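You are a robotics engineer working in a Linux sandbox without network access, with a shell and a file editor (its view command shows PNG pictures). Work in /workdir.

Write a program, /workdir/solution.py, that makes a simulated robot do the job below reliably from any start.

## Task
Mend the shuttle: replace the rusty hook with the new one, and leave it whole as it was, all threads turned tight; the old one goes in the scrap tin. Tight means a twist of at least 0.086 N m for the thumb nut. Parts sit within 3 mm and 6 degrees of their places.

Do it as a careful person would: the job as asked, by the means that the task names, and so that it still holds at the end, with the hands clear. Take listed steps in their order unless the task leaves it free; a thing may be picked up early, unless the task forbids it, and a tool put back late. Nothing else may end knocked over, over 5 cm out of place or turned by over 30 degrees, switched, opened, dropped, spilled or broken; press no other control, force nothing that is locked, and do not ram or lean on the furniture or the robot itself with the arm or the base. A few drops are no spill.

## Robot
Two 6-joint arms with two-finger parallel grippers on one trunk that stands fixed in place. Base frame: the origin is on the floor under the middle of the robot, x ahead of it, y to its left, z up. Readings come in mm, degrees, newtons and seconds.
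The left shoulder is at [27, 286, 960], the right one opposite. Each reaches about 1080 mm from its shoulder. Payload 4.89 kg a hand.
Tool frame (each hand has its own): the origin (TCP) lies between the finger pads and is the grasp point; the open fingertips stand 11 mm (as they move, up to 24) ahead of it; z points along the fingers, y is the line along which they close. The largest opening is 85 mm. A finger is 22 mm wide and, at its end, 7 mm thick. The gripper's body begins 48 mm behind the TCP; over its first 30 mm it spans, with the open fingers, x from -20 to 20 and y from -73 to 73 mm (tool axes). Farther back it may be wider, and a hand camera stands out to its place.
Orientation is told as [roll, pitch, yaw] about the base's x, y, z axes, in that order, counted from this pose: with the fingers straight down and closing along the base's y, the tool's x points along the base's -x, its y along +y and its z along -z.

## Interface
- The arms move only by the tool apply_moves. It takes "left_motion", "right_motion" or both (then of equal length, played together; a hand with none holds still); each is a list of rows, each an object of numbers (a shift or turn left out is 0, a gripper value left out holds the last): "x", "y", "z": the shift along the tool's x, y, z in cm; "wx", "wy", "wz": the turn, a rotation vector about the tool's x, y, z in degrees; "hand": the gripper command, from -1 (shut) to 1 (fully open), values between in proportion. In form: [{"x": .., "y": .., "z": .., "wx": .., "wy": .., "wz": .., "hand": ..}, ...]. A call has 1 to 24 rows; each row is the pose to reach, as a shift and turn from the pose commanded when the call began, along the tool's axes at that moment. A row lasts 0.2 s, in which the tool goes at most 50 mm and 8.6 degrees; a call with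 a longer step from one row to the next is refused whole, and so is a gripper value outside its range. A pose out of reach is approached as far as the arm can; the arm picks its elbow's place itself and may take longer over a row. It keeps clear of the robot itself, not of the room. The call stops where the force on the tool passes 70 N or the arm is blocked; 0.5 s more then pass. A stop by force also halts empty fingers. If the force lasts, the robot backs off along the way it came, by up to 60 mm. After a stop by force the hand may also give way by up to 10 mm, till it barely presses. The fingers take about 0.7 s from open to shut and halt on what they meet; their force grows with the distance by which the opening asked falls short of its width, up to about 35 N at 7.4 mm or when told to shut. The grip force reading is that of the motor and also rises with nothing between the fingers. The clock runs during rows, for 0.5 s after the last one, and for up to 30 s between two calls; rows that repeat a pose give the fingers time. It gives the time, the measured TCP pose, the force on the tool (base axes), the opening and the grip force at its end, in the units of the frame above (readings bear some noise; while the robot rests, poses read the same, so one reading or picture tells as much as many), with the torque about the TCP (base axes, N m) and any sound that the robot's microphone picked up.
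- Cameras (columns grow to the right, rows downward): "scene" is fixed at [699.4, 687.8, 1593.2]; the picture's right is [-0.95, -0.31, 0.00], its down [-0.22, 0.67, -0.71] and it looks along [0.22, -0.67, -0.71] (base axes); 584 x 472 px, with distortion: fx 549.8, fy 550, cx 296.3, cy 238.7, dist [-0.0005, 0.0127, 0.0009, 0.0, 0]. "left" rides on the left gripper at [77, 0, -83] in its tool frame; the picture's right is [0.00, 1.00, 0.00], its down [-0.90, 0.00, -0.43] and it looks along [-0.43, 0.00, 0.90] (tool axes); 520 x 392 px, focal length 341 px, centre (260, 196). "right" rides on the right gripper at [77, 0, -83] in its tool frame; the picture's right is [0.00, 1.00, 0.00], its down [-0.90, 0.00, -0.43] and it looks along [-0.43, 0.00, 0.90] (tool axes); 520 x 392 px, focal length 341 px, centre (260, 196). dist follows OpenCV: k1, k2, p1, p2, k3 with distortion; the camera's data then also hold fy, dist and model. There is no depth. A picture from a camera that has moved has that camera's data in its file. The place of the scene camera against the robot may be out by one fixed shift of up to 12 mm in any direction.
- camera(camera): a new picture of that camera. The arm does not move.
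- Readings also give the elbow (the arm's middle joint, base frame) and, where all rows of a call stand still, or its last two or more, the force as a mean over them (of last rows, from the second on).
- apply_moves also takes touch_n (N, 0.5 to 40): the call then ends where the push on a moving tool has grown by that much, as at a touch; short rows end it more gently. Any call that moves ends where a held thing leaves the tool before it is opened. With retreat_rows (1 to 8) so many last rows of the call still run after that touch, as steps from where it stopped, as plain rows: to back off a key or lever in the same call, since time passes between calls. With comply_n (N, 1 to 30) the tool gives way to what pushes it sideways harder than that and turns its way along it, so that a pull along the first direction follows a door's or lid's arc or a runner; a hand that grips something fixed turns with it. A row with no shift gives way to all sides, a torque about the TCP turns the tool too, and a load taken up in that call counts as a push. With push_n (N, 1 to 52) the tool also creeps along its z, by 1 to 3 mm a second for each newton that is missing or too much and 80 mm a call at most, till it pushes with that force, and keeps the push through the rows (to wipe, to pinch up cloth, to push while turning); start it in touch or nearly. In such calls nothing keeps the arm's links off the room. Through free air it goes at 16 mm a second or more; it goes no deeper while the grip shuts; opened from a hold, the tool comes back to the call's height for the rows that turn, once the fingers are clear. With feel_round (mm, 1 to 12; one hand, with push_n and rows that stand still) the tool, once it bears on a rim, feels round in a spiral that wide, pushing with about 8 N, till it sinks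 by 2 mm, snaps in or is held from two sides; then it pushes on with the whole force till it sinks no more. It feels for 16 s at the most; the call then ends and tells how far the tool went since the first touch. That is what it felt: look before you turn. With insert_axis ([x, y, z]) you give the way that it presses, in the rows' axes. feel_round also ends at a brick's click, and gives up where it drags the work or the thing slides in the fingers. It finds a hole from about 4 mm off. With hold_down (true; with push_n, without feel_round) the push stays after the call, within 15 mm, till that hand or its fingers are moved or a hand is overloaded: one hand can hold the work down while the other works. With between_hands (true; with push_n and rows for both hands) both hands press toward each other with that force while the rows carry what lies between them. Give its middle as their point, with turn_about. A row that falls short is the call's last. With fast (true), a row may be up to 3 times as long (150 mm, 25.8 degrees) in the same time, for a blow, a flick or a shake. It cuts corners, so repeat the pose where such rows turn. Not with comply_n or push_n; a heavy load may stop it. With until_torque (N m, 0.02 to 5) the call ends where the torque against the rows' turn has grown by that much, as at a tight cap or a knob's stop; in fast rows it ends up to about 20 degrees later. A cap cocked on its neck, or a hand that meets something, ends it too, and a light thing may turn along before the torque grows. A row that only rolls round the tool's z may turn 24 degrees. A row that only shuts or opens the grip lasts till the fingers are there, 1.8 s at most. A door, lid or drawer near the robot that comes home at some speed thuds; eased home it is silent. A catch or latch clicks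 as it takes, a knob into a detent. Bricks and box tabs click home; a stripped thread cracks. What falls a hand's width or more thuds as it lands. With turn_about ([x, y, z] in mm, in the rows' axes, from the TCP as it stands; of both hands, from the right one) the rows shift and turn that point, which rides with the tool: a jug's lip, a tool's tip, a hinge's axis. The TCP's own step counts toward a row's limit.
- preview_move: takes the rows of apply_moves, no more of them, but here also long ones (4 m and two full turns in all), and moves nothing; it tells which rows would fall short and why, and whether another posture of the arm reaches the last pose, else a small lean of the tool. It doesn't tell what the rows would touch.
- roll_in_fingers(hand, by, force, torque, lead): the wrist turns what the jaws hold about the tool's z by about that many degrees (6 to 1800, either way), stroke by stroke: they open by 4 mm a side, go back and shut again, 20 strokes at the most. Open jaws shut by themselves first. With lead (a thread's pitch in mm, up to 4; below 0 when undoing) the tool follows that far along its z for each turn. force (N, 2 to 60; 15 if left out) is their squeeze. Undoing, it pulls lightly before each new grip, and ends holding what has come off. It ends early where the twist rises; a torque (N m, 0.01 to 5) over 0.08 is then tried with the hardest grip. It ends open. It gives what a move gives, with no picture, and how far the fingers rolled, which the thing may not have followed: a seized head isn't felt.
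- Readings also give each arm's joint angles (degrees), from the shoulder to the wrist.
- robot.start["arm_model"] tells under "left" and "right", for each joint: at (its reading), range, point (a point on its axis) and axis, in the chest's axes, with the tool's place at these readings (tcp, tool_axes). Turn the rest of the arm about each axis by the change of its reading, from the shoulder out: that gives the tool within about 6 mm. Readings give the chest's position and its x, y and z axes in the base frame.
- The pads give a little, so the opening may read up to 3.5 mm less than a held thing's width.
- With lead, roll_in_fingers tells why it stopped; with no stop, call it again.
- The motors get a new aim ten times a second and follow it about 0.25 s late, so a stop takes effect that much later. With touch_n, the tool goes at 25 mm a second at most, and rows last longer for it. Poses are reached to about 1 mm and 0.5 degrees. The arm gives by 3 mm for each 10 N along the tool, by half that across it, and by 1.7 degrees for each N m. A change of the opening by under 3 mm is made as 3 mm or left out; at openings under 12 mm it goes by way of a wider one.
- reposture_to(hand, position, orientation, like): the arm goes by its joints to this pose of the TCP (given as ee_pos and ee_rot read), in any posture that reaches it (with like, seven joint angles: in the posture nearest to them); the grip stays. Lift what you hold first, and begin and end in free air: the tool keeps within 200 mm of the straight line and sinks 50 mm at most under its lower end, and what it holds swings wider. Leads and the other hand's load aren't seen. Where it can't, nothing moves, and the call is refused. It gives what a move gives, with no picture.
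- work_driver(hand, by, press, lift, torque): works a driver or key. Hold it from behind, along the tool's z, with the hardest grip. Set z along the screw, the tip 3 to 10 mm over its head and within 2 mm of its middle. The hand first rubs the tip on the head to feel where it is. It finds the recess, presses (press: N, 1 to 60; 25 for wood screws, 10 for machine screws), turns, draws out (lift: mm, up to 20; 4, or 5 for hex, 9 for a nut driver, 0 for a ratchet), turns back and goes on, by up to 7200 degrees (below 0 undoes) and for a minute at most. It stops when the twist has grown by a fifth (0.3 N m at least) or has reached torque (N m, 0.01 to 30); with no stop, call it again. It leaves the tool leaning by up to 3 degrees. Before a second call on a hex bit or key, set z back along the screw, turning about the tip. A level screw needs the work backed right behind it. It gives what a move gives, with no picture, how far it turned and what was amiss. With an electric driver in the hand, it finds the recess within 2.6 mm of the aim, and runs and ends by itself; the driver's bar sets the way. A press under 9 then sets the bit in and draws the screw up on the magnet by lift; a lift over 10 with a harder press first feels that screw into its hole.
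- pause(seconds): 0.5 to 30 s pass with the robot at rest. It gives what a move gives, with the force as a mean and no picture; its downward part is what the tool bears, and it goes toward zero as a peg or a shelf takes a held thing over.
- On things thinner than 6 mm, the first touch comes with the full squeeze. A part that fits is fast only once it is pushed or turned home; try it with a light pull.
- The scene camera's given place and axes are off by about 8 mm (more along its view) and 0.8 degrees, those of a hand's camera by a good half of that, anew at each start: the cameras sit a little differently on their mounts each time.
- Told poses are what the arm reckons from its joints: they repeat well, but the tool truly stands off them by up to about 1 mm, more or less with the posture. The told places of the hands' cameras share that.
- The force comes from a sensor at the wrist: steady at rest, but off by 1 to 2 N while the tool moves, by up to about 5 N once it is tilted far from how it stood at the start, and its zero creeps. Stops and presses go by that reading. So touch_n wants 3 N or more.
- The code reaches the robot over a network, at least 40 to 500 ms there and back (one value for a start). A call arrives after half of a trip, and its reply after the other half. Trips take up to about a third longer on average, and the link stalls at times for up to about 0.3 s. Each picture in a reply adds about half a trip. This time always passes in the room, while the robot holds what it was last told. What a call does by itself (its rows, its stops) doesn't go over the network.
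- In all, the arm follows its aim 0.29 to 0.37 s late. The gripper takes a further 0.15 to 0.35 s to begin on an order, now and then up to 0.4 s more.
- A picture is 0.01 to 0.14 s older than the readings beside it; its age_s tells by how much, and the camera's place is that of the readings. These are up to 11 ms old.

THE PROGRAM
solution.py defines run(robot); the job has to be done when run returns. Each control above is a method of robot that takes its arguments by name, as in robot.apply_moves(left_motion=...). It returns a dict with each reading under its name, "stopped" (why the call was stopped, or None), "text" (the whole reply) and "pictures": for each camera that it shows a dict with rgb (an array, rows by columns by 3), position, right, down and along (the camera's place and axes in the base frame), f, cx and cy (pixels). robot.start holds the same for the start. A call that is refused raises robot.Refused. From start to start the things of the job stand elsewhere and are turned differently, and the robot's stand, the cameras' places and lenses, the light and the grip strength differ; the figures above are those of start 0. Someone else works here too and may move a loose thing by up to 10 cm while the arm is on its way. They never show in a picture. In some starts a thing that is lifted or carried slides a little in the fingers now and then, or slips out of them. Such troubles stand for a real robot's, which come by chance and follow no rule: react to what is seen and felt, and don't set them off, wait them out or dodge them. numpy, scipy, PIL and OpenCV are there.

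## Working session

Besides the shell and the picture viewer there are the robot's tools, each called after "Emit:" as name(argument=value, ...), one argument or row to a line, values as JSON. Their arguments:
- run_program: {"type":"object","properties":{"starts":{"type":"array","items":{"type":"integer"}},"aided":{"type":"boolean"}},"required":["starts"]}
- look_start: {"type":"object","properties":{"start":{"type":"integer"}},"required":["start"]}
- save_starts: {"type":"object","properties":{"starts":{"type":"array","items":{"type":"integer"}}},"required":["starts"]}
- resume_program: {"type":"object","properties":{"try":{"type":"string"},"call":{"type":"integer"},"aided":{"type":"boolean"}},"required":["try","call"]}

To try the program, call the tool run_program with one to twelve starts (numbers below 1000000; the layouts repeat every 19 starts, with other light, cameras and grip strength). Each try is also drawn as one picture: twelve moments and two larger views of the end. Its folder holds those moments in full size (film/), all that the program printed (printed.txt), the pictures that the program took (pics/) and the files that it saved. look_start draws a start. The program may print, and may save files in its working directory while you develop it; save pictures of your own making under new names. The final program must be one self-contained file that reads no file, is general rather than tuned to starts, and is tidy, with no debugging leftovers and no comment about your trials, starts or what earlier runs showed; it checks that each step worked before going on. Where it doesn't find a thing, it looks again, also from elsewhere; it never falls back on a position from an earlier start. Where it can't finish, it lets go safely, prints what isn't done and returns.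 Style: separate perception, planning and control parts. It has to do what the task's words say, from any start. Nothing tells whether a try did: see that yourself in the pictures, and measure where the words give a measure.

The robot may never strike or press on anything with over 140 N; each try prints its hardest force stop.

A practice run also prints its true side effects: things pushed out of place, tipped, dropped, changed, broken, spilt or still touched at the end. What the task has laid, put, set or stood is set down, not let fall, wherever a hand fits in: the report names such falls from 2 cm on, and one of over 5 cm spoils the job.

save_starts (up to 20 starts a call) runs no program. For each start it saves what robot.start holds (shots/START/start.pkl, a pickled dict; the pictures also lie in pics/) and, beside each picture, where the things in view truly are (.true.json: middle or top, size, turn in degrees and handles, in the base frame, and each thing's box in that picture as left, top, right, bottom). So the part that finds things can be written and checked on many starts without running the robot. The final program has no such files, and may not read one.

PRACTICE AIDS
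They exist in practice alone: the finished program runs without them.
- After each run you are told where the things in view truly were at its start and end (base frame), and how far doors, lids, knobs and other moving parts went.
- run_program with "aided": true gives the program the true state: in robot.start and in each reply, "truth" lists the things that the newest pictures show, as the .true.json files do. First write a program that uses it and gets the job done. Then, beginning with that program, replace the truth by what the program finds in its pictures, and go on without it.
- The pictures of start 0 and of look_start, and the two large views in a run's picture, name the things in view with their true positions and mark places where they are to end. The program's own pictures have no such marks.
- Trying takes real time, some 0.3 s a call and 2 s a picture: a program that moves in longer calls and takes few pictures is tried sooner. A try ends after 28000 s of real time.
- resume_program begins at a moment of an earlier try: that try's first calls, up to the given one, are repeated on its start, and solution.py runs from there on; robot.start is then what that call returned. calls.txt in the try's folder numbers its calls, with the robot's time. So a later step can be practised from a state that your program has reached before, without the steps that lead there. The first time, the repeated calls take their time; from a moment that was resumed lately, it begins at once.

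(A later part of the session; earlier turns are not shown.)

```bash
cd /workdir; cat src/d_bench.py src/e_planning.py
```

```text
FAINT = 0.36            # the score from which a sighting is taken for want of a better one,
SEEN = 0.42             # from which a thing counts as seen where it is expected,
CLEAR = 0.52            # from which it is looked for nowhere else,
SURE = 0.62             # from which no better fit is sought,
PLAIN = 0.72            # and from which it is believed against what is known of its neighbours
TABLE_GUESS = 740.0     # a bench's usual height, where the search for the true one begins
FIXED = 0.01            # the spread of what a fit may not change


@dataclass(eq=False)
class Part:
    """A loose thing and what is known of it."""

    name: str
    kind: Kind
    seat: Pose = None       # its place in the machine's frame
    proud: float = 0.0      # how far over its seat it rests till it is fastened
    fastening: str = None   # "thread" or "snap"
    berth: float = 0.0      # its place along the row in which the parts are laid out
    pose: Pose = None       # in the base frame; None while it is held or lost
    last: Pose = None       # where it was last known to be
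    seated: bool = False
    tries: list = field(default_factory=list)   # tool poses from which it was tried to move it


class Bench:
    """What the pictures have shown of the table and the things on it."""

    def __init__(self):
        self.machine = Pose()
        self.worker = None      # the arm that works on the shuttle
        self.tall = []          # prisms round tall things
        self.unfit = []         # places where a part couldn't be set down
        self.cover = Part("cover", cover_kind(), Pose((0, 0, 110)), 1, "snap", -210)
        self.case = Part("bobbin case", case_kind(), Pose((0, 0, 116.5)), 2, "snap", -50)
        self.bobbin = Part("bobbin", bobbin_kind(), Pose((0, 0, 115)), berth=-10)
        self.nuts = [Part(f"{name} thumb nut", nut_kind(), Pose((0, y, 113)), 5, "thread", berth)
                     for name, y, berth in (("inner", -38, 30), ("outer", 38, 70))]
        self.ring = Part("race ring", ring_kind(), Pose((0, 0, 103)), berth=150)
        self.old_hook = Part("rusty hook", hook_kind("rust"), Pose((0, 0, 101.5)), berth=-110)
        self.new_hook = Part("new hook", hook_kind("steel"), Pose((0, 0, 101.5)), berth=-110)
        self.tin = Part("scrap tin", tin_kind())
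        self.keepers = [self.cover, self.case, self.bobbin, *self.nuts, self.ring]
        self.parts = [*self.keepers, self.old_hook, self.new_hook, self.tin]

    @property
    def level(self):
        return self.machine.p[2]

    def things(self, without=None):
        """(shape, pose) of everything whose place is known."""
        loose = [(part.kind.shape, part.pose) for part in self.parts if part.pose and part is not without]
        return [(MACHINE, self.machine), (RACE, self.machine), *loose]

    def terrain(self, without=None, below=np.inf):
        """The terrain of all things but one; what overhangs the height below is left out."""
        solids = [pose(solid.corners) for shape, pose in self.things(without) for solid in shape.solids]
        return Terrain(self.level, [envelope(solid) for solid in solids if solid[:, 2].min() < below] + self.tall)

    def shuttle(self):
        """The race with the parts that sit in it, in the machine's frame."""
        back = self.machine.inverse()
        return Group([(RACE, Pose())] + [(part.kind.shape, back * part.pose) for part in self.parts if part.seated])

    def move_machine(self, pose):
        for part in self.parts:
            if part.seated:
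                part.pose = part.last = pose * self.machine.inverse() * part.pose
        self.machine = pose

    def place(self, part, pose):
        """Note where a part is.  A drum on its side is taken to have its y axis up."""
        if pose and part.kind.drum and 45 < pose.tilt < 135:
            pose = pose * Pose(R=turn(z=np.degrees(np.arctan2(-pose.R[2, 0], pose.R[2, 1]))))
        part.pose, part.last, part.seated = pose, pose or part.last, False
        if pose and part.seat:
            off = (self.machine * part.seat).inverse() * pose
            part.seated = bool(np.hypot(*off.p[:2]) < 3 and -2 < off.p[2] < part.proud + 2.5 and off.tilt < 6)

    def lose(self, part):
        """Forget where a part is and, if it is a thumb nut, which end is up."""
        self.place(part, None)
        if part in self.nuts:
            part.kind = nut_kind()

    def rivals(self, part, pose):
        """The other loose parts that are thought to lie where this one would."""
        loose = [other for other in self.parts if other.pose and not other.seated and other not in (part, self.tin)]
        prisms = [[envelope(other.pose(solid.corners)) for solid in other.kind.shape.solids] for other in loose]
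        return [other for other, own in zip(loose, prisms) if sunk(Terrain(-np.inf, own), part.kind, pose)]


def find_machine(view):
    """The machine's rough pose from a picture taken high over the table, or None."""
    middle, spread = view.on_level(view.centre[None], TABLE_GUESS)[0], (10, 10, 5, FIXED, FIXED, 3)
    shifts, by_colour, sightings = grid(span(400, 8), span(450, 8), (0,)), [], []
    for yaw in np.arange(-88, 272, 8):
        pose = Pose(middle, turn(z=yaw))
        fit = sample(view.like("blue"), view.project_shifted(pose(MACHINE.spots["blue"][:, 0]), shifts)).sum(1)
        by_colour.append((fit.max(), pose.shifted(shifts[np.argmax(fit)])))
    for half in (by_colour[:23], by_colour[23:]):       # its blue plate looks the same either way round
        best = [pose for _, pose in sorted(half, key=lambda entry: -entry[0])[:3]]
        pose = best_fit(view, MACHINE, [pose.turned(yaw) for pose in best for yaw in span(4, 1)], [], 40, spread).pose
        sight = pose((0, -100, 110)) - view.camera.p
        heights = [pose.shifted(sight * z / sight[2]) for z in span(40, 8)]
        sightings.append(best_fit(view, MACHINE, heights, [], 12, spread))
    sighting = max(sightings, key=lambda s: s.evidence)
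    return sighting.pose if sighting.score > 0.3 else None


def track_machine(views, bench, height_spread=FIXED):
    """The machine's pose from close pictures of the shuttle, or None."""
    shuttle, spread = bench.shuttle(), (4, 4, height_spread, FIXED, FIXED, 2)
    loose = [(part.kind.shape, part.pose) for part in bench.parts if part.pose and not part.seated]
    for reach, twist in ((9, 2), (30, 8)):
        guesses = [bench.machine.turned(yaw) for yaw in span(twist, 1)]
        pose = best_fit(views[0], shuttle, guesses, [(MACHINE, bench.machine), *loose], reach, spread).pose
        others = [(MACHINE, pose), *loose]
        pose = refine([(view, shuttle, others) for view in views], pose, spread)
        if rate(views, shuttle, pose, others).edges > 0.35:
            return pose
    return None


def find_tall_things(views, bench):
    """Prisms round the placards, which hide the table's wood from every side."""
    xs, ys = np.arange(300, 1400, 4), np.arange(-700, 800, 4)
    cells = grid(xs, ys, (bench.level,))
    wood, paper = np.zeros((2, len(cells)))
    for view in views:
        shown = view.shows(cells, [(MACHINE, bench.machine)])
        for seen, material in ((wood, "wood"), (paper, "paper")):
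            seen[shown] = np.maximum(seen[shown], sample(view.like(material), view.project(cells[shown])))
    mask = ((paper > 0.5) & (wood < 0.5)).reshape(len(xs), len(ys)).astype(np.uint8)
    mask = cv2.morphologyEx(mask, cv2.MORPH_CLOSE, np.ones((3, 3)))
    mask = cv2.morphologyEx(mask, cv2.MORPH_OPEN, np.ones((5, 5)))
    count, labels = cv2.connectedComponents(mask)
    blobs = [cells[labels.ravel() == label] for label in range(1, count)]
    return [envelope(blob + 270 * UP) for blob in blobs if len(blob) > 250]


def shows_yaw(kind, pose):
    return bool(kind.symmetry) or 10 < pose.tilt < 170


def level_spread(kind, pose):
    return 4, 4, FIXED, FIXED, FIXED, 6 if shows_yaw(kind, pose) else FIXED


def sight_in_seat(views, bench, part):
    """How well the pictures show the part in its seat, fastened or not."""
    shape, others, turning = part.kind.shape, bench.things(part), part.kind.symmetry
    seat = Pose(bench.machine(part.seat.p), turn(z=part.last.yaw))
    shifts = grid(span(0.6, 0.3), span(0.6, 0.3), np.arange(0, part.proud + 0.1, 0.5))
    guesses = [seat.turned(yaw) for yaw in span(turning / 2, 3)]
    rough = max((rate(views, shape, pose, others, shifts, soft=True) for pose in guesses), key=lambda s: s.score)
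    spread = (0.1, 0.1, 0.1, FIXED, FIXED, 3 if turning else FIXED)
    sighting = rate(views, shape, refine([(view, shape, others) for view in views], rough.pose, spread), others)
    return replace(sighting, shown=2 * sighting.shown)      # a seat hides much of what sits in it


def confirm(view, bench, part, reach=8.0):
    """The part's exact pose if it is about where it was thought to be, else None."""
    if part.seated:
        sighting = sight_in_seat([view], bench, part)
    else:
        kind, pose = part.kind, part.pose
        guesses = [pose.turned(yaw) for yaw in sorted(span(12 * shows_yaw(kind, pose), 3), key=abs)]
        sighting = best_fit(view, kind.shape, guesses, bench.things(part), reach, level_spread(kind, pose))
    return sighting.pose if sighting.score > SEEN else None


def still_there(views, bench, part):
    shifts = grid(span(3, 0.5), span(3, 0.5), (0,))
    return rate(views, part.kind.shape, part.pose, bench.things(part), shifts).score > CLEAR


def resting_poses(kind, place, yaw):
    """For each face on which a part can lie at that place, its poses at all yaws round that one."""
    for R in {face.R.tobytes(): face.R for face in kind.faces}.values():
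        pose = Pose(place + UP * kind.under(R), R)
        widest = kind.symmetry / 2 if abs(R[2, 2]) > 0.5 else 90 if kind.reversible else 180
        turns = span(widest, 15 if kind.drum else 6)
        yield [pose.turned(yaw + more) for more in sorted(turns, key=abs)]


def support_under(view, pixel, kind, terrain):
    """The place on which a part stands if its middle shows at that pixel."""
    heights = np.arange(terrain.level + 135, terrain.level - 1, -1.0)
    middles = np.vstack([view.on_level(pixel[None], z + kind.height / 2) for z in heights])
    ground = terrain.height(middles)
    first = np.argmax(ground >= heights - 1)
    return np.r_[middles[first, :2], ground[first]]


def sunk(terrain, kind, pose):
    """Whether a part that lay like that would be partly inside something."""
    return terrain.overlap(pose(np.vstack([kind.shape.corners, 0.5 * kind.shape.corners])), -3.0) > 5.5


def can_rest(terrain, kind, pose):
    return not sunk(terrain, kind, pose) and terrain.overlap(pose(kind.points), 3.0) > -4


def marked_places(view, bench, part):
    """Places at which one picture hints at a part: by its colours or, on the pale free arm, by strange edges."""
    kind, terrain, deck = part.kind, bench.terrain(part), bench.machine(DECK.corners)
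    colours = [view.like(material) for material in kind.shape.spots]
    hints = [(terrain, colour, 6 // len(colours)) for colour in colours]
    if part.seat and view.shows(deck, []).any():
        raised, over_deck = Terrain(deck[:, 2].min(), terrain.prisms), view.silhouette(deck)
        hints += [(raised, colour * over_deck, 1) for colour in colours]
        hints.append((raised, view.strange_edges(bench.things(part)) * over_deck, 2))
    for ground, mark, count in hints:
        size = kind.width / view.mm_per_pixel(view.on_level(view.centre[None], ground.level)[0])
        yield from (support_under(view, pixel, kind, ground) for pixel in view.patches(mark, size, count))


def leads(view, bench, part):
    """Where one picture may show a part: its best level fits at the places that hint at it, best first."""
    kind, others, sightings = part.kind, bench.things(part), []
    for place in marked_places(view, bench, part):
        for guesses in resting_poses(kind, place, part.last.yaw):
            spread = level_spread(kind, guesses[0])
            sightings.append(best_fit(view, kind.shape, guesses, others, 0.3 * kind.width + 6, spread))
    taken = [other.pose.p for other in bench.parts if other.pose and other not in (part, bench.tin)]
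    sightings = [s for s in sightings if s.score > 0.1 and all(np.linalg.norm(s.pose.p - p) > 7 for p in taken)]
    return sorted(sightings, key=lambda s: -s.score)


def tilted_fits(views, shape, pose, others, reach):
    """The best rough sightings among all tilts of a pose and shifts within reach."""
    tilts = grid(span(60, 15), span(60, 15), (0,))
    turns = Rotation.from_rotvec(tilts[np.linalg.norm(tilts, axis=1) < 62], degrees=True).as_matrix()
    shifts = grid(*[span(reach, reach / 5)] * 3)
    sightings = [rate(views, shape, Pose(pose.p, R @ pose.R), others, shifts, soft=True) for R in turns]
    return sorted(sightings, key=lambda s: -s.score)[:3]


def locate(views, found, bench, part):
    """The best sighting of a part, however it lies, in close pictures from different sides.
    Found holds each picture's leads: they give a line of sight, and the others the distance."""
    kind, shape, others = part.kind, part.kind.shape, bench.things(part)
    sights = [(view, shape, others) for view in views]
    grounds = bench.terrain(part), bench.terrain(part, below=bench.level + 20)

    def possible(sighting):
        if any(can_rest(ground, kind, sighting.pose) for ground in grounds):
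            return True
        return (sighting.score > PLAIN and can_rest(Terrain(bench.level, []), kind, sighting.pose)
                and not any(still_there(views, bench, rival) for rival in bench.rivals(part, sighting.pose)))

    def polished(sightings, free):
        for rough in sightings:
            spread = (3, 3, 3, 8, 8, 8 if kind.symmetry else FIXED) if free else level_spread(kind, rough.pose)
            pose = refine(sights, rough.pose, spread, rough.pose.R if free else np.eye(3), (6, 4, 2.5, 1.5, 1.5))
            yield from filter(possible, [rate(views, shape, pose, others)])

    starts = [rate(views, shape, lead.pose, others, span(40, 0.7)[:, None] * unit(lead.pose.p - view.camera.p), True)
              for view, sightings in zip(views, found) for lead in sightings[:5]]
    starts = distinct(sorted(starts, key=lambda s: -s.score))
    askew = list(polished(starts[:6], True))
    level = list(polished([lead for sightings in found for lead in sightings[:4]], False))
    seated = [sight_in_seat(views, bench, part)] if part.seat else []
    if max((s.score for s in askew + level + seated), default=0) < SURE:
        for start in starts[:4]:
            askew += polished(tilted_fits(views, shape, start.pose, others, 0.2 * kind.width + 3), True)
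    favoured = [(odds * s.score, s) for odds, some in ((1.2, seated), (1.1, level), (1.0, askew)) for s in some]
    return max(favoured, key=lambda entry: entry[0], default=(0, None))[1]


def distinct(sightings):
    """The sightings without those that repeat an earlier one."""
< truncated lines 274-408 >
...sps -----------------------------------------------------------------
@dataclass
class Grasp:
    part: Part
    side: str
    tool: Pose      # where the part is taken
    hold: Pose      # the part in the tool frame
    width: float
    opening: float
    target: object = None   # where it can be brought from there: in_row, in_tin or in_seat

    @property
    def points(self):
        """Points on the hand and its load, in the tool frame."""
        return np.vstack([hand_points(self.width), self.hold(self.part.kind.points)])


def edge_down(point, lean, width):
    """The pose of a leaning tool whose fingertips' lowest edge lies at the point."""
    slope = np.radians(lean)
    tip = stance(point + 11 * np.array([-np.sign(lean) * np.cos(slope), 0, abs(np.sin(slope))]), 0, lean)
    return tip * Pose((0, 0, -fingertip(width)))


def tool_on(kind, face, yaw, lean, offset):
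    """The tool's pose in a part's frame that sets the pads' lower ends round its side."""
    slope, half = np.radians(abs(lean)) + 1e-6, face.depth / 2
    behind = (min(half / np.tan(slope), 22 / np.cos(slope) - half * np.tan(slope)) - half * np.tan(slope)) / 2
    lowest = np.array([offset + behind * np.sign(lean), 0, kind.under(face.R) - face.depth])
    return Pose(R=face.R.T @ turn(z=yaw)) * edge_down(lowest, lean, face.width)


def grasp_options(bench, part, side_now):
    """(cost, grasp) for all ways to set the fingers round a part, whatever stands beside it."""
    kind = part.kind
    sides, styles = ([bench.worker], [(0, 0)]) if part.seated else (SIDES, GRIP_STYLES)
    for pose, face in itertools.product(kind.alike(part.pose), kind.faces):
        if Pose(R=pose.R @ face.R.T).tilt > 50:
            continue
        for yaw, (lean, offset), more in itertools.product(face.flats, styles, face.offsets):
            tool = pose * tool_on(kind, face, yaw, lean, offset + more)
            hold, slant = tool.inverse() * pose, 180 - tool.tilt
            attitude = slant < STEEPEST and next(attitudes(kind, hold, face.width), None)
            if not attitude:
                continue
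            astray = abs(wrap(tool.yaw - bench.machine.yaw - WORK_YAW + 5))
            cost = max(slant, abs(lean)) / 3 + abs(offset + more) + astray / 20 + attitude.cost
            cost += 12 * sum(np.less(tool.gap(other), (8, 12)).all() for other in part.tries)
            for side, gap in itertools.product(sides, (13, 7)):
                yield (cost + 3 * (side != bench.worker) + 2 * (side != side_now) + 6 * (gap < 10),
                       Grasp(part, side, tool, hold, face.width, face.width + gap))


def plan_grasp(bench, part, target, side_now):
    """The best way to take a part so that it can be brought to the target or,
    failing that, into the row; None if there is none."""
    terrain, best, least = bench.terrain(part), None, np.inf
    if part.pose.p[2] < bench.level + 20 and terrain.overlap(part.pose(part.kind.points), -2.0) > 70:
        return None     # it lies partly under the free arm
    for cost, grasp in sorted(grasp_options(bench, part, side_now), key=lambda option: option[0]):
        if cost >= least:
            break
        if not accessible(terrain, grasp.side, grasp.tool):
            continue
        rise = max(blocked_by(terrain, grasp.tool, grasp.width, grasp.opening, 2.5), 0)
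        if rise > part.kind.spare:
            continue
        tool = grasp.tool.shifted(UP * rise)
        grasp = replace(grasp, tool=tool, hold=tool.inverse() * grasp.tool * grasp.hold)
        cost += 3 * rise + 8 * (blocked_by(terrain, tool, grasp.width, grasp.opening, 8.0) > 0.5)
        for detour, goal in ((0, target), (30, in_row)):
            landing = cost + detour < least and goal(bench, grasp)
            if (landing and cost + detour + landing.cost < least and plan_carry(bench, grasp, tool, landing.tool)
                    and plan_travel(bench, grasp.side, REST[grasp.side], tool)):
                best, least = replace(grasp, target=goal), cost + detour + landing.cost
    return best


def plan_twist(bench, part, yaw):
    """The tool's poses before and after it turns a seated part back by the yaw that it has against the machine."""
    face, seat = part.kind.faces[0], bench.machine * part.seat
    straight = posture(bench.worker, stance(seat.p, 0)).heading - bench.machine.yaw
    flat = min(face.flats, key=lambda flat: abs(wrap(flat + yaw / 2 - straight)))
    return [seat * tool_on(part.kind, face, flat + more, 0, 0) for more in (yaw, 0)]


def drag_shifts(bench, part):
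    """The level shifts that would give the hand more room round a part, best first."""
    terrain, points, width = bench.terrain(part), part.pose(part.kind.points) + UP, part.kind.width
    ground = bench.terrain(part, below=points[:, 2].max())
    core = points - 3.5 * unit((points - part.pose.p) * (1, 1, 0))
    tools = [stance(np.r_[part.pose.p[:2], points[:, 2].min() + fingertip(width)], yaw) for yaw in range(0, 360, 15)]

    def room(shift):
        return max((margin for margin in range(0, 70, 10) if terrain.overlap(points + shift, margin) < 2), default=0)

    def worth(shift):
        free = any(blocked_by(terrain, tool.shifted(shift), width, width + 7, 2.5) < part.kind.spare
                   and any(accessible(terrain, side, tool.shifted(shift)) for side in SIDES) for tool in tools)
        return room(shift) - room(0 * shift) + 30 * free - 0.2 * np.linalg.norm(shift)

    shifts = [(worth(shift), shift) for length in (15, 25, 40, 70, 100) for shift in around(length, 16)
              if bench.machine.inverse()(part.pose.p + shift)[0] > ROW - 30
              and all(ground.overlap(core + share * shift, 1.5) < 6 for share in np.linspace(0.1, 1, 10))]
    return [shift for value, shift in sorted(shifts, key=lambda entry: -entry[0]) if value > 0]


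def plan_drag(bench, part):
    """(side, start, end) for shut fingers that drag a part by its top into the open, or None."""
    terrain, heights = bench.terrain(part), part.pose(part.kind.points)[:, 2]
    if heights.min() > bench.level + 10:
        return None
    top, hand = np.r_[part.pose.p[:2], heights.max()], hand_points(0)
    for ahead, shift, lean, yaw in itertools.product((0, 0.35 * part.kind.width), drag_shifts(bench, part)[:8],
                                                     LEANS, sorted(span(180, 22.5)[1:], key=abs)):
        start = Pose(top + ahead * unit(shift), turn(z=bench.machine.yaw + WORK_YAW + yaw))
        path = [(start * edge_down(np.zeros(3), lean, 0)).shifted(share * shift) for share in np.linspace(0, 1, 5)]
        if all(terrain.overlap(tool(hand), 2.0) < -2 for tool in path):
            for side in SIDES:
                if accessible(terrain, side, path[0]) and accessible(terrain, side, path[-1]):
                    return side, path[0], path[-1]
    return None


# ---- landings ---------------------------------------------------------------
@dataclass
class Landing:
    tool: Pose      # where the part is let go
    pose: Pose      # how it lies then
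    cost: float = 0.0

    def moved(self, pose):
        return Landing(pose * self.tool, pose * self.pose, self.cost)


def attitudes(kind, hold, width):
    """The ways to leave a held part on a level place at the origin, best first.  It may be let go
    a little tipped, to settle by itself.  One that can't be stood upright is laid on its side."""
    hand, closing = hand_points(width), hold.R[1]
    rolled = [hold * Pose(R=turn(z=np.degrees(np.arctan2(closing[1], closing[0])) + half)) for half in (0, 180)]
    for rank, face in enumerate(kind.faces):
        rolls = kind.drum and face.R is ON_SIDE and abs(closing[2]) < 0.5
        for tip in sorted(span(face.basin, 10), key=abs):
            for held in rolled if rolls else kind.alike(hold):
                R = face.R @ held.R.T @ turn(y=tip)
                if R[2, 2] > -np.cos(np.radians(STEEPEST)):
                    continue
                under = kind.under(R @ held.R)
                drop = max(0.5 - under - ((hand - held.p) @ R[2]).min(), 0)
                if drop < 5:
                    tool = Pose(UP * (under + drop) - R @ held.p, R)
                    yield Landing(tool, Pose(UP * kind.under(face.R), face.R), 100 * rank + abs(tip) / 2 + 3 * drop)


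def first_landing(bench, grasp, places, room):
    """The landing at the first of the places that will do, or None."""
    kind, terrain, machine = grasp.part.kind, bench.terrain(grasp.part), bench.machine
    for attitude in attitudes(kind, grasp.hold, grasp.width):
        squared = kind.symmetry or attitude.pose.tilt > 1
        start = machine.yaw if squared else machine.yaw - attitude.tool.yaw
        turned = [attitude.moved(Pose(R=turn(z=start + yaw))) for yaw in span(180, 15)[1:]]
        turned.sort(key=lambda landing: abs(wrap(landing.tool.yaw - machine.yaw - WORK_YAW)))
        square = [landing for landing in turned if abs(wrap(landing.pose.yaw - machine.yaw, 180)) < 1]
        for landings in (square, turned) if squared else (turned,):
            for place, landing in itertools.product(places, landings):
                landing = landing.moved(Pose(place))
                if (accessible(terrain, grasp.side, landing.tool)
                        and terrain.overlap(landing.pose(kind.points), room) < 0.5
                        and blocked_by(terrain, landing.tool, grasp.width, grasp.width + 13, 6.0) < 3):
                    return landing
    return None


def in_row(bench, grasp):
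    """The landing at a free place beside the machine, near the part's own berth."""
    places = grid((ROW, ROW - 35), np.arange(-340, 200, 10), (0,))
    places = places[np.argsort(np.abs(places - (ROW, grasp.part.berth, 0)) @ (6, 1, 0))]
    places = [place for place in bench.machine(places) if all(np.linalg.norm(place - p) > 45 for p in bench.unfit)]
    return first_landing(bench, grasp, places, 14.0)


def in_tin(bench, grasp):
    places = grid(span(10, 10), span(20, 10), (TIN_FLOOR - bench.tin.kind.height / 2,))
    places = places[np.argsort(np.hypot(places[:, 0], places[:, 1]))]
    return first_landing(bench, grasp, bench.tin.pose(places), 5.0)


def in_seat(bench, grasp):
    """The landing that rests a held part on its seat, if the hold allows it."""
    part = grasp.part
    pose = (bench.machine * part.seat).shifted(UP * part.proud)
    astray = wrap((pose * grasp.hold.inverse()).yaw - bench.machine.yaw - WORK_YAW)
    least = wrap(astray + 5, part.kind.symmetry or 45) - 5
    pose = pose.turned(least - astray)
    tool = pose * grasp.hold.inverse()
    square = tool.tilt > 176 and abs(least) < 40 and abs(grasp.hold.p[0]) < 3
    reached = grasp.side == bench.worker and posture(grasp.side, tool).feasible
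    half_turned = part.kind.symmetry and abs(least - astray) > 90
    return Landing(tool, pose, 45 if half_turned else 0) if square and reached else None


# ---- routes -----------------------------------------------------------------
def ways(bench, side, start, goal):
    """Ways from start to goal, as tool poses at the table's height: the straight one, and those
    by way of the row or the free arm's end.  These do their turning away from both ends."""
    back = bench.machine.inverse()
    gates = [(ROW, np.clip(back(pose.p)[1], -330, BEYOND), 0) for pose in (start, goal)]
    gates = bench.machine([*gates, (ROW, BEYOND, 0), (0, BEYOND, 0)])
    start, goal = (pose.shifted(UP * (bench.level - pose.p[2])) for pose in (start, goal))
    firsts, seconds = ([within_reach(side, Pose(gate, end.R)) for gate in gates] for end in (start, goal))
    yield [start, goal]
    for first, second in itertools.product(firsts, seconds):
        yield [start] + [b for a, b in ((start, first), (first, second)) if np.greater(a.gap(b), (15, 25)).any()
                         and np.greater(b.gap(goal), (15, 25)).any()] + [goal]


def route_along(terrain, side, way, points, clearance, floor):
    """Tool poses along a way that carry the points over everything, and no
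    lower over the table than the floor; None if the arm can't reach them."""
    route = []
    for a, b in zip(way, way[1:]):
        poses = [a, *between(side, a, b, 14, 8)]
        swept = np.vstack([pose(points) for pose in poses])
        height = max(terrain.overlap(swept, 9.0) + clearance, terrain.level + floor - swept[:, 2].min(),
                     wrist_overlap(terrain, [posture(side, pose) for pose in poses]))
        if height > OVERHEAD + 60 or not all(posture(side, pose.shifted(UP * height)).feasible for pose in poses[1:]):
            return None
        route += [a.shifted(UP * height), b.shifted(UP * height)]
    return route


def plan_travel(bench, side, start, goal):
    """The route of an empty hand, open or shut, which keeps high over the table, or None."""
    terrain, points = bench.terrain(), np.vstack([hand_points(0), hand_points(85)])
    by_length = sorted(ways(bench, side, start, goal), key=len)
    return next(filter(None, (route_along(terrain, side, way, points, 20, 145) for way in by_length)), None)


def plan_carry(bench, grasp, start, goal):
    """The route of a loaded hand, or None.  It keeps low, and away from
    the machine's gaps, out of which nothing can be picked."""
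    terrain, back = bench.terrain(grasp.part), bench.machine.inverse()
    clearance = max(10, 0.8 * grasp.part.kind.faces[0].depth)

    def cost(poses):
        path = np.vstack([np.linspace(a.p, b.p, 1 + int(np.hypot(*(a.p - b.p)[:2]) / 3))
                          for a, b in zip(poses, poses[1:])])
        ground = terrain.height(path)
        over = ((back(path)[:, :2] > (-75, -325)) & (back(path)[:, :2] < (215, 62))).all(1)
        fall = np.clip(path[:, 2] - ground - 70, 0, None)
        return 6 * len(poses) + (1 + 3 * over + 20 * (over & (ground < bench.level + 50)) + fall / 15).sum()

    best, least = None, np.inf
    for way in sorted(ways(bench, grasp.side, start, goal), key=cost):
        route = cost(way) < 0.9 * least and route_along(terrain, grasp.side, way, grasp.points, clearance, 28)
        if route and cost(route) < least:
            best, least = route, cost(route)
    return best


def viewpoints(bench, side_now, point, distance):
    """(side, tool pose) from which a hand's camera sees a point from several sides."""
    terrain, things = bench.terrain(), Group(bench.things())
    for yaw in (90, 0, -90, 45, 135, -45):
        for side, lean in itertools.product(sorted(SIDES, key=lambda s: s != side_now), (0, -15, -30, -45)):
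            tool = stance(point, bench.machine.yaw + yaw, lean) * Pose((0, 0, -distance))
            tool = tool.shifted(UP * max(terrain.overlap(tool(hand_points(85)), 12.0) + 15, 0))
            if (tool.p[2] < point[2] + distance + 110 and accessible(terrain, side, tool)
                    and not things.hides(point + around(5, 4, 3), tool(CAMERA_MOUNT.p)).all()
                    and plan_travel(bench, side, REST[side], tool)):
                yield side, tool
                break
```

```bash
cd /workdir; sed -n 270,313p src/d_bench.py; sed -n 1,100p src/e_planning.py
```

```text
def distinct(sightings):
    """The sightings without those that repeat an earlier one."""
    kept = []
    for sighting in sightings:
        if all(sighting.pose.gap(s.pose)[0] > 6 or sighting.pose.R[:, 2] @ s.pose.R[:, 2] < 0.9 for s in kept):
            kept.append(sighting)
    return kept


def measure_hold(view, bench, part, hold):
    """Where a part sits between the fingers, in the tool frame; None if it isn't seen.

    One picture can't tell how far along its line of sight a small part is, so a
    small offset is taken to lie across that line and a large one to be a slide down."""
    shape, others, tool = part.kind.shape, bench.things(part), view.tool
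    across = unit(np.cross(hold.p - CAMERA_MOUNT.p, (0, -1, 0)))
    slides = np.arange(2, part.kind.faces[0].depth, 0.5)
    shifts = np.vstack([np.arange(-2.4, 1.3, 0.3)[:, None] * across @ tool.R.T, -slides[:, None] * UP])
    turning = part.kind.symmetry and not (part.kind.drum and (tool * hold).tilt > 40)
    guesses = [tool * hold * Pose(R=turn(z=yaw)) for yaw in span(24 if turning else 0, 2)]
    rough = max((rate([view], shape, guess, others, shifts, soft=True) for guess in guesses), key=lambda s: s.score)
    spread = (0.15, 0.5, 0.15, FIXED, FIXED, 4 if turning else FIXED)
    pose = refine([(view, shape, others)], rough.pose, spread, tool.R)
    return tool.inverse() * pose if rate([view], shape, pose, others).score > SEEN else None


def beak_yaw(views, bench, hook):
    """How far a seated hook is turned against the machine, by the ribs and the blunt end of its beak."""
    frame, radii = bench.machine * hook.seat, np.arange(12.5, 20.1, 0.25)
    points = np.stack([around(radius, 360, -3.0) for radius in radii])
    band, hub = (radii >= 14.5) & (radii <= 18), Shape(skin=-0.7).cylinder(12.0, (-3.5, 7.5))
    sums = np.zeros((3, 360))
    for view in views:
        shade = sample(view.colour[..., 2], view.project(frame(points)))
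        fine, wide = (gaussian_filter1d(shade, sigma, order=1, mode="wrap") for sigma in (1, 5))
        ribs = gaussian_filter1d(shade, 1.5, axis=0, order=2)
        shown = view.shows(frame(points[band].reshape(-1, 3)), [(hub, frame)]).reshape(-1, 360)
        sums += (np.sqrt(np.abs([fine - wide, ribs, np.ones(shade.shape)]))[:, band] * shown).sum(1)
    steps, ribs = (sums[:2] / sums[:2].sum(1, keepdims=True) * sums[2].sum() + 3) / (sums[2] + 3)
    behind = np.roll(uniform_filter1d(ribs, BEAK_LENGTH, mode="wrap"), BEAK_LENGTH // 2 + 5)
    return wrap(np.argmax(steps / np.median(steps) + 4 * behind) + 1 - BEAK_END)

# =============================================================================
# Planning
# =============================================================================
DOWN = np.diag([-1.0, 1.0, -1.0])   # the tool's axes with the fingers straight down
SIDES = {"right": -1, "left": 1}
FULL_STRETCH = 808.0                # from an arm's second joint to its wrist
WORK_YAW = 90.0                     # against the machine: a finger on either side of its free arm
ROW = -153.0                        # the parts are laid out along this x of the machine's frame
BEYOND = 128.0                      # the y at which any part is clear of the free arm's end
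OVERHEAD = 175.0                    # the tool's height over the table at which it clears the machine
HOVER = 35.0                        # how far over a grasp the hand stops to look
LEANS = (0, -8, 8, -15, 15, -22, 22, -30, 30, -38, 38, -46, 46, -54, 54)
GRIP_STYLES = [(lean, 0) for lean in LEANS] + list(itertools.product((0, -15, 15), (-6, 6)))  # with an offset
STEEPEST = 58.0                     # the fingers' greatest slant


# ---- the arms ---------------------------------------------------------------
def stance(p, yaw, lean=0.0):
    """A tool pose; a lean below 0 points the fingers away from the hand's camera."""
    return Pose(p, turn(y=lean, z=yaw) @ DOWN)


REST = {side: stance((500, 380 * sign, 1090), 0) for side, sign in SIDES.items()}


@dataclass
class Posture:
    stretch: float          # from the arm's second joint to its wrist
    heading: float          # the way the arm points
    angles: np.ndarray      # the tool's roll, pitch and yaw, with the yaw taken as the wrist gets there
    joints: np.ndarray      # where the three joints of the wrist are

    @property
    def feasible(self):
        return self.stretch < FULL_STRETCH and abs(self.angles[2] - self.heading) < 155


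def posture(side, tool):
    """How an arm stands for a tool pose."""
    sign, fingers = SIDES[side], tool.R[:, 2]
    shoulder, wrist = np.array([60, 420 * sign, 960]), tool.p - 242 * fingers
    x, y, _ = wrist - shoulder
    heading = np.arctan2(y, x) + sign * np.arcsin(min(134 / np.hypot(x, y), 1))
    ahead = np.array([np.cos(heading), np.sin(heading), 0])
    inward = sign * np.array([ahead[1], -ahead[0], 0])
    link = unit((fingers @ ahead) * UP - fingers[2] * ahead)
    joints = wrist - np.cumsum([0 * link, 100 * link, 134 * inward], 0)
    R = tool.R @ DOWN
    roll, pitch, yaw, heading = np.degrees([np.arctan2(R[2, 1], R[2, 2]), -np.arcsin(R[2, 0]),
                                            np.arctan2(R[1, 0], R[0, 0]), heading])
    return Posture(np.linalg.norm(joints[2] - shoulder), heading,
                   np.array([roll, pitch, heading + wrap(yaw - heading)]), joints)


def wrist_overlap(terrain, postures):
    """How far the wrist has to rise for its housings to be over everything."""
    return terrain.overlap(np.vstack([posture.joints for posture in postures]), 55.0) + 65


def accessible(terrain, side, tool):
    """Whether the arm can come down to the pose from over the machine."""
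    high, low = tool.shifted(UP * max(terrain.level + OVERHEAD - tool.p[2], 0)), posture(side, tool)
    return (low.feasible and posture(side, high).feasible and wrist_overlap(terrain, [low]) < 0
            and terrain.overlap(high(hand_points(85)), 11.0) < 20)


def within_reach(side, tool):
    """The pose, with the fingers pointed outward as far as it takes to reach high over it."""
    outward = turn(z=posture(side, tool).heading)
    leaned = (Pose(tool.p, outward @ turn(y=-lean) @ outward.T @ tool.R) for lean in range(0, 21, 4))
    return next((pose for pose in leaned if posture(side, pose.shifted(UP * OVERHEAD)).feasible), tool)


def between(side, start, goal, mm, degrees):
    """Poses on the straight way to the goal, in steps of at most that size."""
    first, last = posture(side, start).angles, posture(side, goal).angles
    count = int(np.ceil(max(np.linalg.norm(goal.p - start.p) / mm, np.abs(last - first).sum() / degrees, 1)))
    return [Pose(start.p + share * (goal.p - start.p), turn(*first + share * (last - first)) @ DOWN)
            for share in np.arange(1, count + 1) / count]


@functools.lru_cache
def hand_points(opening):
    """Points on the hand, in the tool frame."""
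    fingers = [solid.surface(step) for solid, step in zip(finger_shape(opening).solids, (5, 8, 12) * 2)]
    return np.vstack(fingers + [solid.surface(16) for solid in HAND_BODY])


def blocked_by(terrain, tool, width, opening, margin):
    """How far the hand has to rise to open and shut on a part without meeting anything."""
    return max(terrain.overlap(tool(hand_points(opening)), margin),
               terrain.overlap(tool(hand_points(width)), 1.0)) + 0.7


# ---- grasps -----------------------------------------------------------------
@dataclass
class Grasp:
    part: Part
    side: str
    tool: Pose      # where the part is taken
```

```bash
cd /workdir; sed -n 1,290p src/f_control.py
```

```text
# =============================================================================
# Control
# =============================================================================
BRISK, STEADY, GENTLE, FEELING = 200.0, 100.0, 25.0, 10.0   # speeds in mm a second
TIGHT = 0.086               # N m
RUN_DOWN = 1400.0           # the least turn that brings a nut down its stud
LOOKOUTS = [("left", stance((620, 250, 1080), 0)), ("left", stance((700, 150, 1080), 0, -15)),
            ("right", stance((600, -120, 1080), 0)), ("right", stance((640, -300, 1080), 0)),
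            ("right", stance((700, 0, 1080), 0, -15)), ("left", stance((560, 400, 1080), 0))]


class Mishap(Exception):
    """A step went wrong, but can be tried again."""


class Failure(Exception):
    """The job can't be finished."""


class Link:
    """The robot, its last readings and what it has heard."""

    def __init__(self, robot):
        self.robot, self.reply, self.heard = robot, robot.start, ""

    def call(self, control, **arguments):
        """Use a control; gives why it stopped early, or an empty text."""
        self.reply = getattr(self.robot, control)(**arguments)
        self.heard += "".join(line for line in self.reply["text"].splitlines() if line.startswith("heard"))
        return self.reply["stopped"] or ""


class Arm:
    """One arm with its gripper and camera."""

    def __init__(self, link, side):
        self.link, self.side, self.mount = link, side, CAMERA_MOUNT

    def reading(self, name):
        return self.link.reply[f"{self.side}_{name}"]

    @property
    def tool(self):
        return Pose(self.reading("ee_pos"), turn(*self.reading("ee_rot")) @ DOWN)

    @property
    def width(self):
        return self.reading("width")

    def play(self, rows, **options):
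        return self.link.call("apply_moves", **{f"{self.side}_motion": rows}, **options)

    def move(self, goal, speed, **options):
        """Go straight to a tool pose; gives why the arm stopped early, if it did."""
        while True:
            back, rows = self.tool.inverse(), []
            poses = between(self.side, self.tool, goal, 0.2 * speed, np.clip(0.05 * speed, 2, 8))
            for pose in poses[:22]:
                step = back * pose
                values = np.r_[step.p / 10, Rotation.from_matrix(step.R).as_rotvec(degrees=True)]
                rows.append(dict(zip(("x", "y", "z", "wx", "wy", "wz"), values.tolist())))
            stopped = self.play(rows + rows[-1:], **options)
            if stopped or np.greater(self.tool.gap(pose), (8, 5)).any():
                return stopped or "it fell short"
            if len(poses) <= 22:
                return ""

    def rise(self, height, speed=STEADY / 2, **options):
        """Go straight up; tells whether that worked.  After a push the
        arm's aim lies deeper than the tool, so it may take more than one go."""
        goal = self.tool.shifted(UP * height)
        for _ in range(3):
            if self.tool.p[2] > goal.p[2] - 1 or self.move(goal, speed, **options).startswith("stopped"):
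                break
        return self.tool.p[2] > goal.p[2] - 3

    def grip(self, opening):
        self.play([{"hand": min(opening / 42.5 - 1, 1.0)}])

    def push(self, force, rows=10, **options):
        return self.play([{}] * rows, push_n=force, **options)

    def roll(self, **options):
        """Roll what the fingers hold till that stops by itself; gives why it did, and how far it went."""
        stopped, angle = "", 0.0
        for _ in range(6):
            stopped = self.link.call("roll_in_fingers", hand=self.side, force=20, **options)
            angle += sum(map(float, re.findall(r"fingers rolled: (-?[\d.]+)", self.link.reply["text"])))
            if stopped:
                break
        return stopped, angle

    def picture(self):
        return self.link.robot.camera(camera=self.side)["pictures"][self.side]

    def look(self):
        return View(self.picture(), self.tool, self.width, self.mount)

    def calibrate(self):
        pictures = []
        for opening in (20, 50, 85):
            self.grip(opening)
            pictures.append((self.picture(), self.width))
        self.mount = calibrate_mount(pictures)


class Handler:
    """Finds parts and moves them about, with one arm at a time."""

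    def __init__(self, robot):
        self.link, self.bench = Link(robot), Bench()
        self.arms = {side: Arm(self.link, side) for side in SIDES}
        self.arm = self.arms["right"]
        self.held = None                    # the grasp of the part in the fingers
        self.shuttle_touched = False        # since it was last looked at

    # ---- the empty hand -----------------------------------------------------
    def travel(self, side, goal, opening):
        """Bring an empty hand over everything to a pose, feeling its way down."""
        if side != self.arm.side:
            self.travel(self.arm.side, REST[self.arm.side], 85)
            self.arm = self.arms[side]
        arm = self.arm
        offset = arm.tool.p - goal.p
        if np.hypot(*offset[:2]) > 12 or arm.tool.gap(goal)[1] > 25:
            for stop in [goal] if plan_travel(self.bench, side, arm.tool, goal) else [REST[side], goal]:
                self.cross_over(stop)
        elif offset[2] < 0:
            arm.rise(-offset[2])
        if abs(arm.width - opening) > 2.5:
            arm.grip(opening)
        if np.greater(arm.tool.gap(goal), 1.5).any() and arm.move(goal, GENTLE, touch_n=6):
            arm.rise(10)
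            raise Mishap("the hand met something on its way down")

    def cross_over(self, goal):
        arm = self.arm
        route = plan_travel(self.bench, arm.side, arm.tool, goal)
        if not route:
            raise Mishap("the hand has no way to go")
        arm.rise(route[0].p[2] - arm.tool.p[2], STEADY)
        for pose in route[1:]:
            pose = pose.shifted(UP * max(goal.p[2] - pose.p[2], 0))
            if np.greater(arm.tool.gap(pose), 1.5).any() and arm.move(pose, BRISK).startswith("stopped"):
                raise Mishap("the hand met something on its way")

    def look_from(self, side, tool, opening=85):
        self.travel(side, tool, opening)
        return self.arm.look()

    # ---- looking ------------------------------------------------------------
    def survey(self):
        """Find the machine, the tall things, the tin and the new hook."""
        bench, views = self.bench, []
        for arm in self.arms.values():
            arm.calibrate()
        for part in (*bench.keepers, bench.old_hook):
            bench.place(part, part.seat)
        pose = None
        for side, tool in LOOKOUTS:
            if side != self.arm.side:
                self.arm.move(REST[self.arm.side], BRISK)
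                self.arm = self.arms[side]
            self.arm.move(tool, BRISK)
            views.append(self.arm.look())
            pose = find_machine(views[-1]) if len(views) >= 3 else None
            if pose:
                break
        if not pose:
            raise Failure("the sewing machine isn't to be seen")
        bench.move_machine(pose)
        bench.worker = min(SIDES, key=lambda side: posture(side, self.over_shuttle()).stretch + 60 * SIDES[side])
        bench.tall = find_tall_things(views, bench)
        self.look_at_shuttle(height_spread=5)
        for part in (bench.tin, bench.new_hook):
            part.last = bench.machine.shifted(bench.machine.R @ (0, 200, 0))
            sightings = [lead for view in views for lead in leads(view, bench, part) if lead.score > SEEN]
            sighting = max(sightings, key=lambda s: s.evidence, default=None)
            if sighting:
                bench.place(part, sighting.pose)
            else:
                self.search(part)

    def over_shuttle(self, yaw=WORK_YAW):
        return stance(self.bench.machine((0, 0, 162)), self.bench.machine.yaw + yaw)

    def look_at_shuttle(self, yaws=(WORK_YAW,), height_spread=FIXED):
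        """Measure where the machine stands, for it slides when pushed; gives the pictures."""
        bench = self.bench
        known = bench.machine
        for lookout in (None, *LOOKOUTS[2:5]):
            guess = find_machine(self.look_from(*lookout)) if lookout else known
            if not guess:
                continue
            bench.move_machine(guess.shifted(UP * (bench.level - guess.p[2])))
            views = [self.look_from(bench.worker, self.over_shuttle(yaw), 70) for yaw in yaws]
            pose = track_machine(views, bench, height_spread)
            bench.move_machine(pose or known)
            if pose:
                self.shuttle_touched = False
                return views
        raise Failure("the shuttle isn't to be seen")

    def inspect(self, part, place):
        """Look at a place from nearby, from two or three sides; gives the best sighting of the part, if any."""
        views, found, sighting = [], [], None
        for viewpoint in itertools.islice(viewpoints(self.bench, self.arm.side, place, 80), 3):
            views.append(self.look_from(*viewpoint))
            found.append(leads(views[-1], self.bench, part))
            sighting = locate(views, found, self.bench, part) if len(views) > 1 else None
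            if sighting and sighting.score > SURE:
                break
        return sighting

    def likely_places(self, part):
        """What seems to be a part when looked for from some way off, and the place where it was last."""
        bench, tried = self.bench, []
        last = np.r_[part.last.p[:2], bench.terrain().height(part.last.p[None], 12.0) + part.kind.height / 2]
        for viewpoint in itertools.chain(itertools.islice(viewpoints(bench, self.arm.side, last, 170), 3), LOOKOUTS):
            found = leads(self.look_from(*viewpoint), bench, part)[:2]
            places = [(lead.score, lead.pose.p) for lead in found if lead.score > 0.25] + [(CLEAR, last)]
            for _, place in sorted(places, key=lambda entry: -entry[0]):
                if all(np.linalg.norm(place - other) > 25 for other in tried):
                    tried.append(place)
                    yield place

    def search(self, part):
        """Find a part, wherever and however it lies."""
        self.bench.lose(part)
        sightings = []
        for place in self.likely_places(part):
            sightings += filter(None, [self.inspect(part, place)])
            if sightings and sightings[-1].score > CLEAR:
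                break
        best = max(sightings, key=lambda s: s.score, default=None)
        if not best or best.score < FAINT:
            raise Failure(f"the {part.name} isn't to be seen")
        self.bench.place(part, best.pose)
        for rival in self.bench.rivals(part, best.pose):
            self.bench.lose(rival)

    # ---- taking -------------------------------------------------------------
    def approach(self, part, target):
        """Come over a part, as it lies now, ready to take it; gives the grasp."""
        bench = self.bench
        for _ in range(6):
            searched = [thing for thing in (bench.tin, part) if not thing.pose]
            for thing in searched:
                self.search(thing)
            if self.shuttle_touched and (target is in_seat or not part.seated):
                self.look_at_shuttle()
            grasp, planned = plan_grasp(bench, part, target, self.arm.side), part.pose
            if not grasp:
                self.drag_clear(part)
                continue
            part.tries.append(grasp.tool)
            view = self.look_from(grasp.side, grasp.tool.shifted(UP * HOVER), grasp.opening)
            if part.seated:
                machine = track_machine([view], bench)
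                if machine:
                    bench.move_machine(machine)
                else:
                    view, = self.look_at_shuttle()
            bench.place(part, confirm(view, bench, part) or (part.pose if part in searched else None))
            if part.pose and np.less(part.pose.gap(planned), (4, 13)).all():
                grasp.tool = part.pose * planned.inverse() * grasp.tool
                self.travel(grasp.side, grasp.tool.shifted(UP * HOVER), grasp.opening)
                return grasp
            part.tries.pop()
        raise Mishap("it doesn't stay where it was seen")

    def drag_clear(self, part):
        """Drag a part that is hemmed in over the table, with shut fingers on its top."""
        drag = plan_drag(self.bench, part)
        if not drag:
            raise Failure(f"no hand can get at the {part.name}")
        side, start, end = drag
        self.travel(side, start.shifted(UP * 12), 0)
        depth = start(hand_points(0))[:, 2].min() - self.bench.level - 3
        self.arm.move(start.shifted(-depth * UP), FEELING, touch_n=3)
        self.arm.move(self.arm.tool.shifted(end.p - start.p - UP), GENTLE, touch_n=15)
        self.arm.rise(HOVER)
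        self.bench.place(part, part.pose.shifted(end.p - start.p))
        self.bench.place(part, None)

    def take(self, grasp):
        arm, part = self.arm, grasp.part
        self.shuttle_touched |= part.seated
        arm.move(grasp.tool, 0.8 * GENTLE, touch_n=5)
        if arm.tool.gap(grasp.tool)[0] > 3:
```

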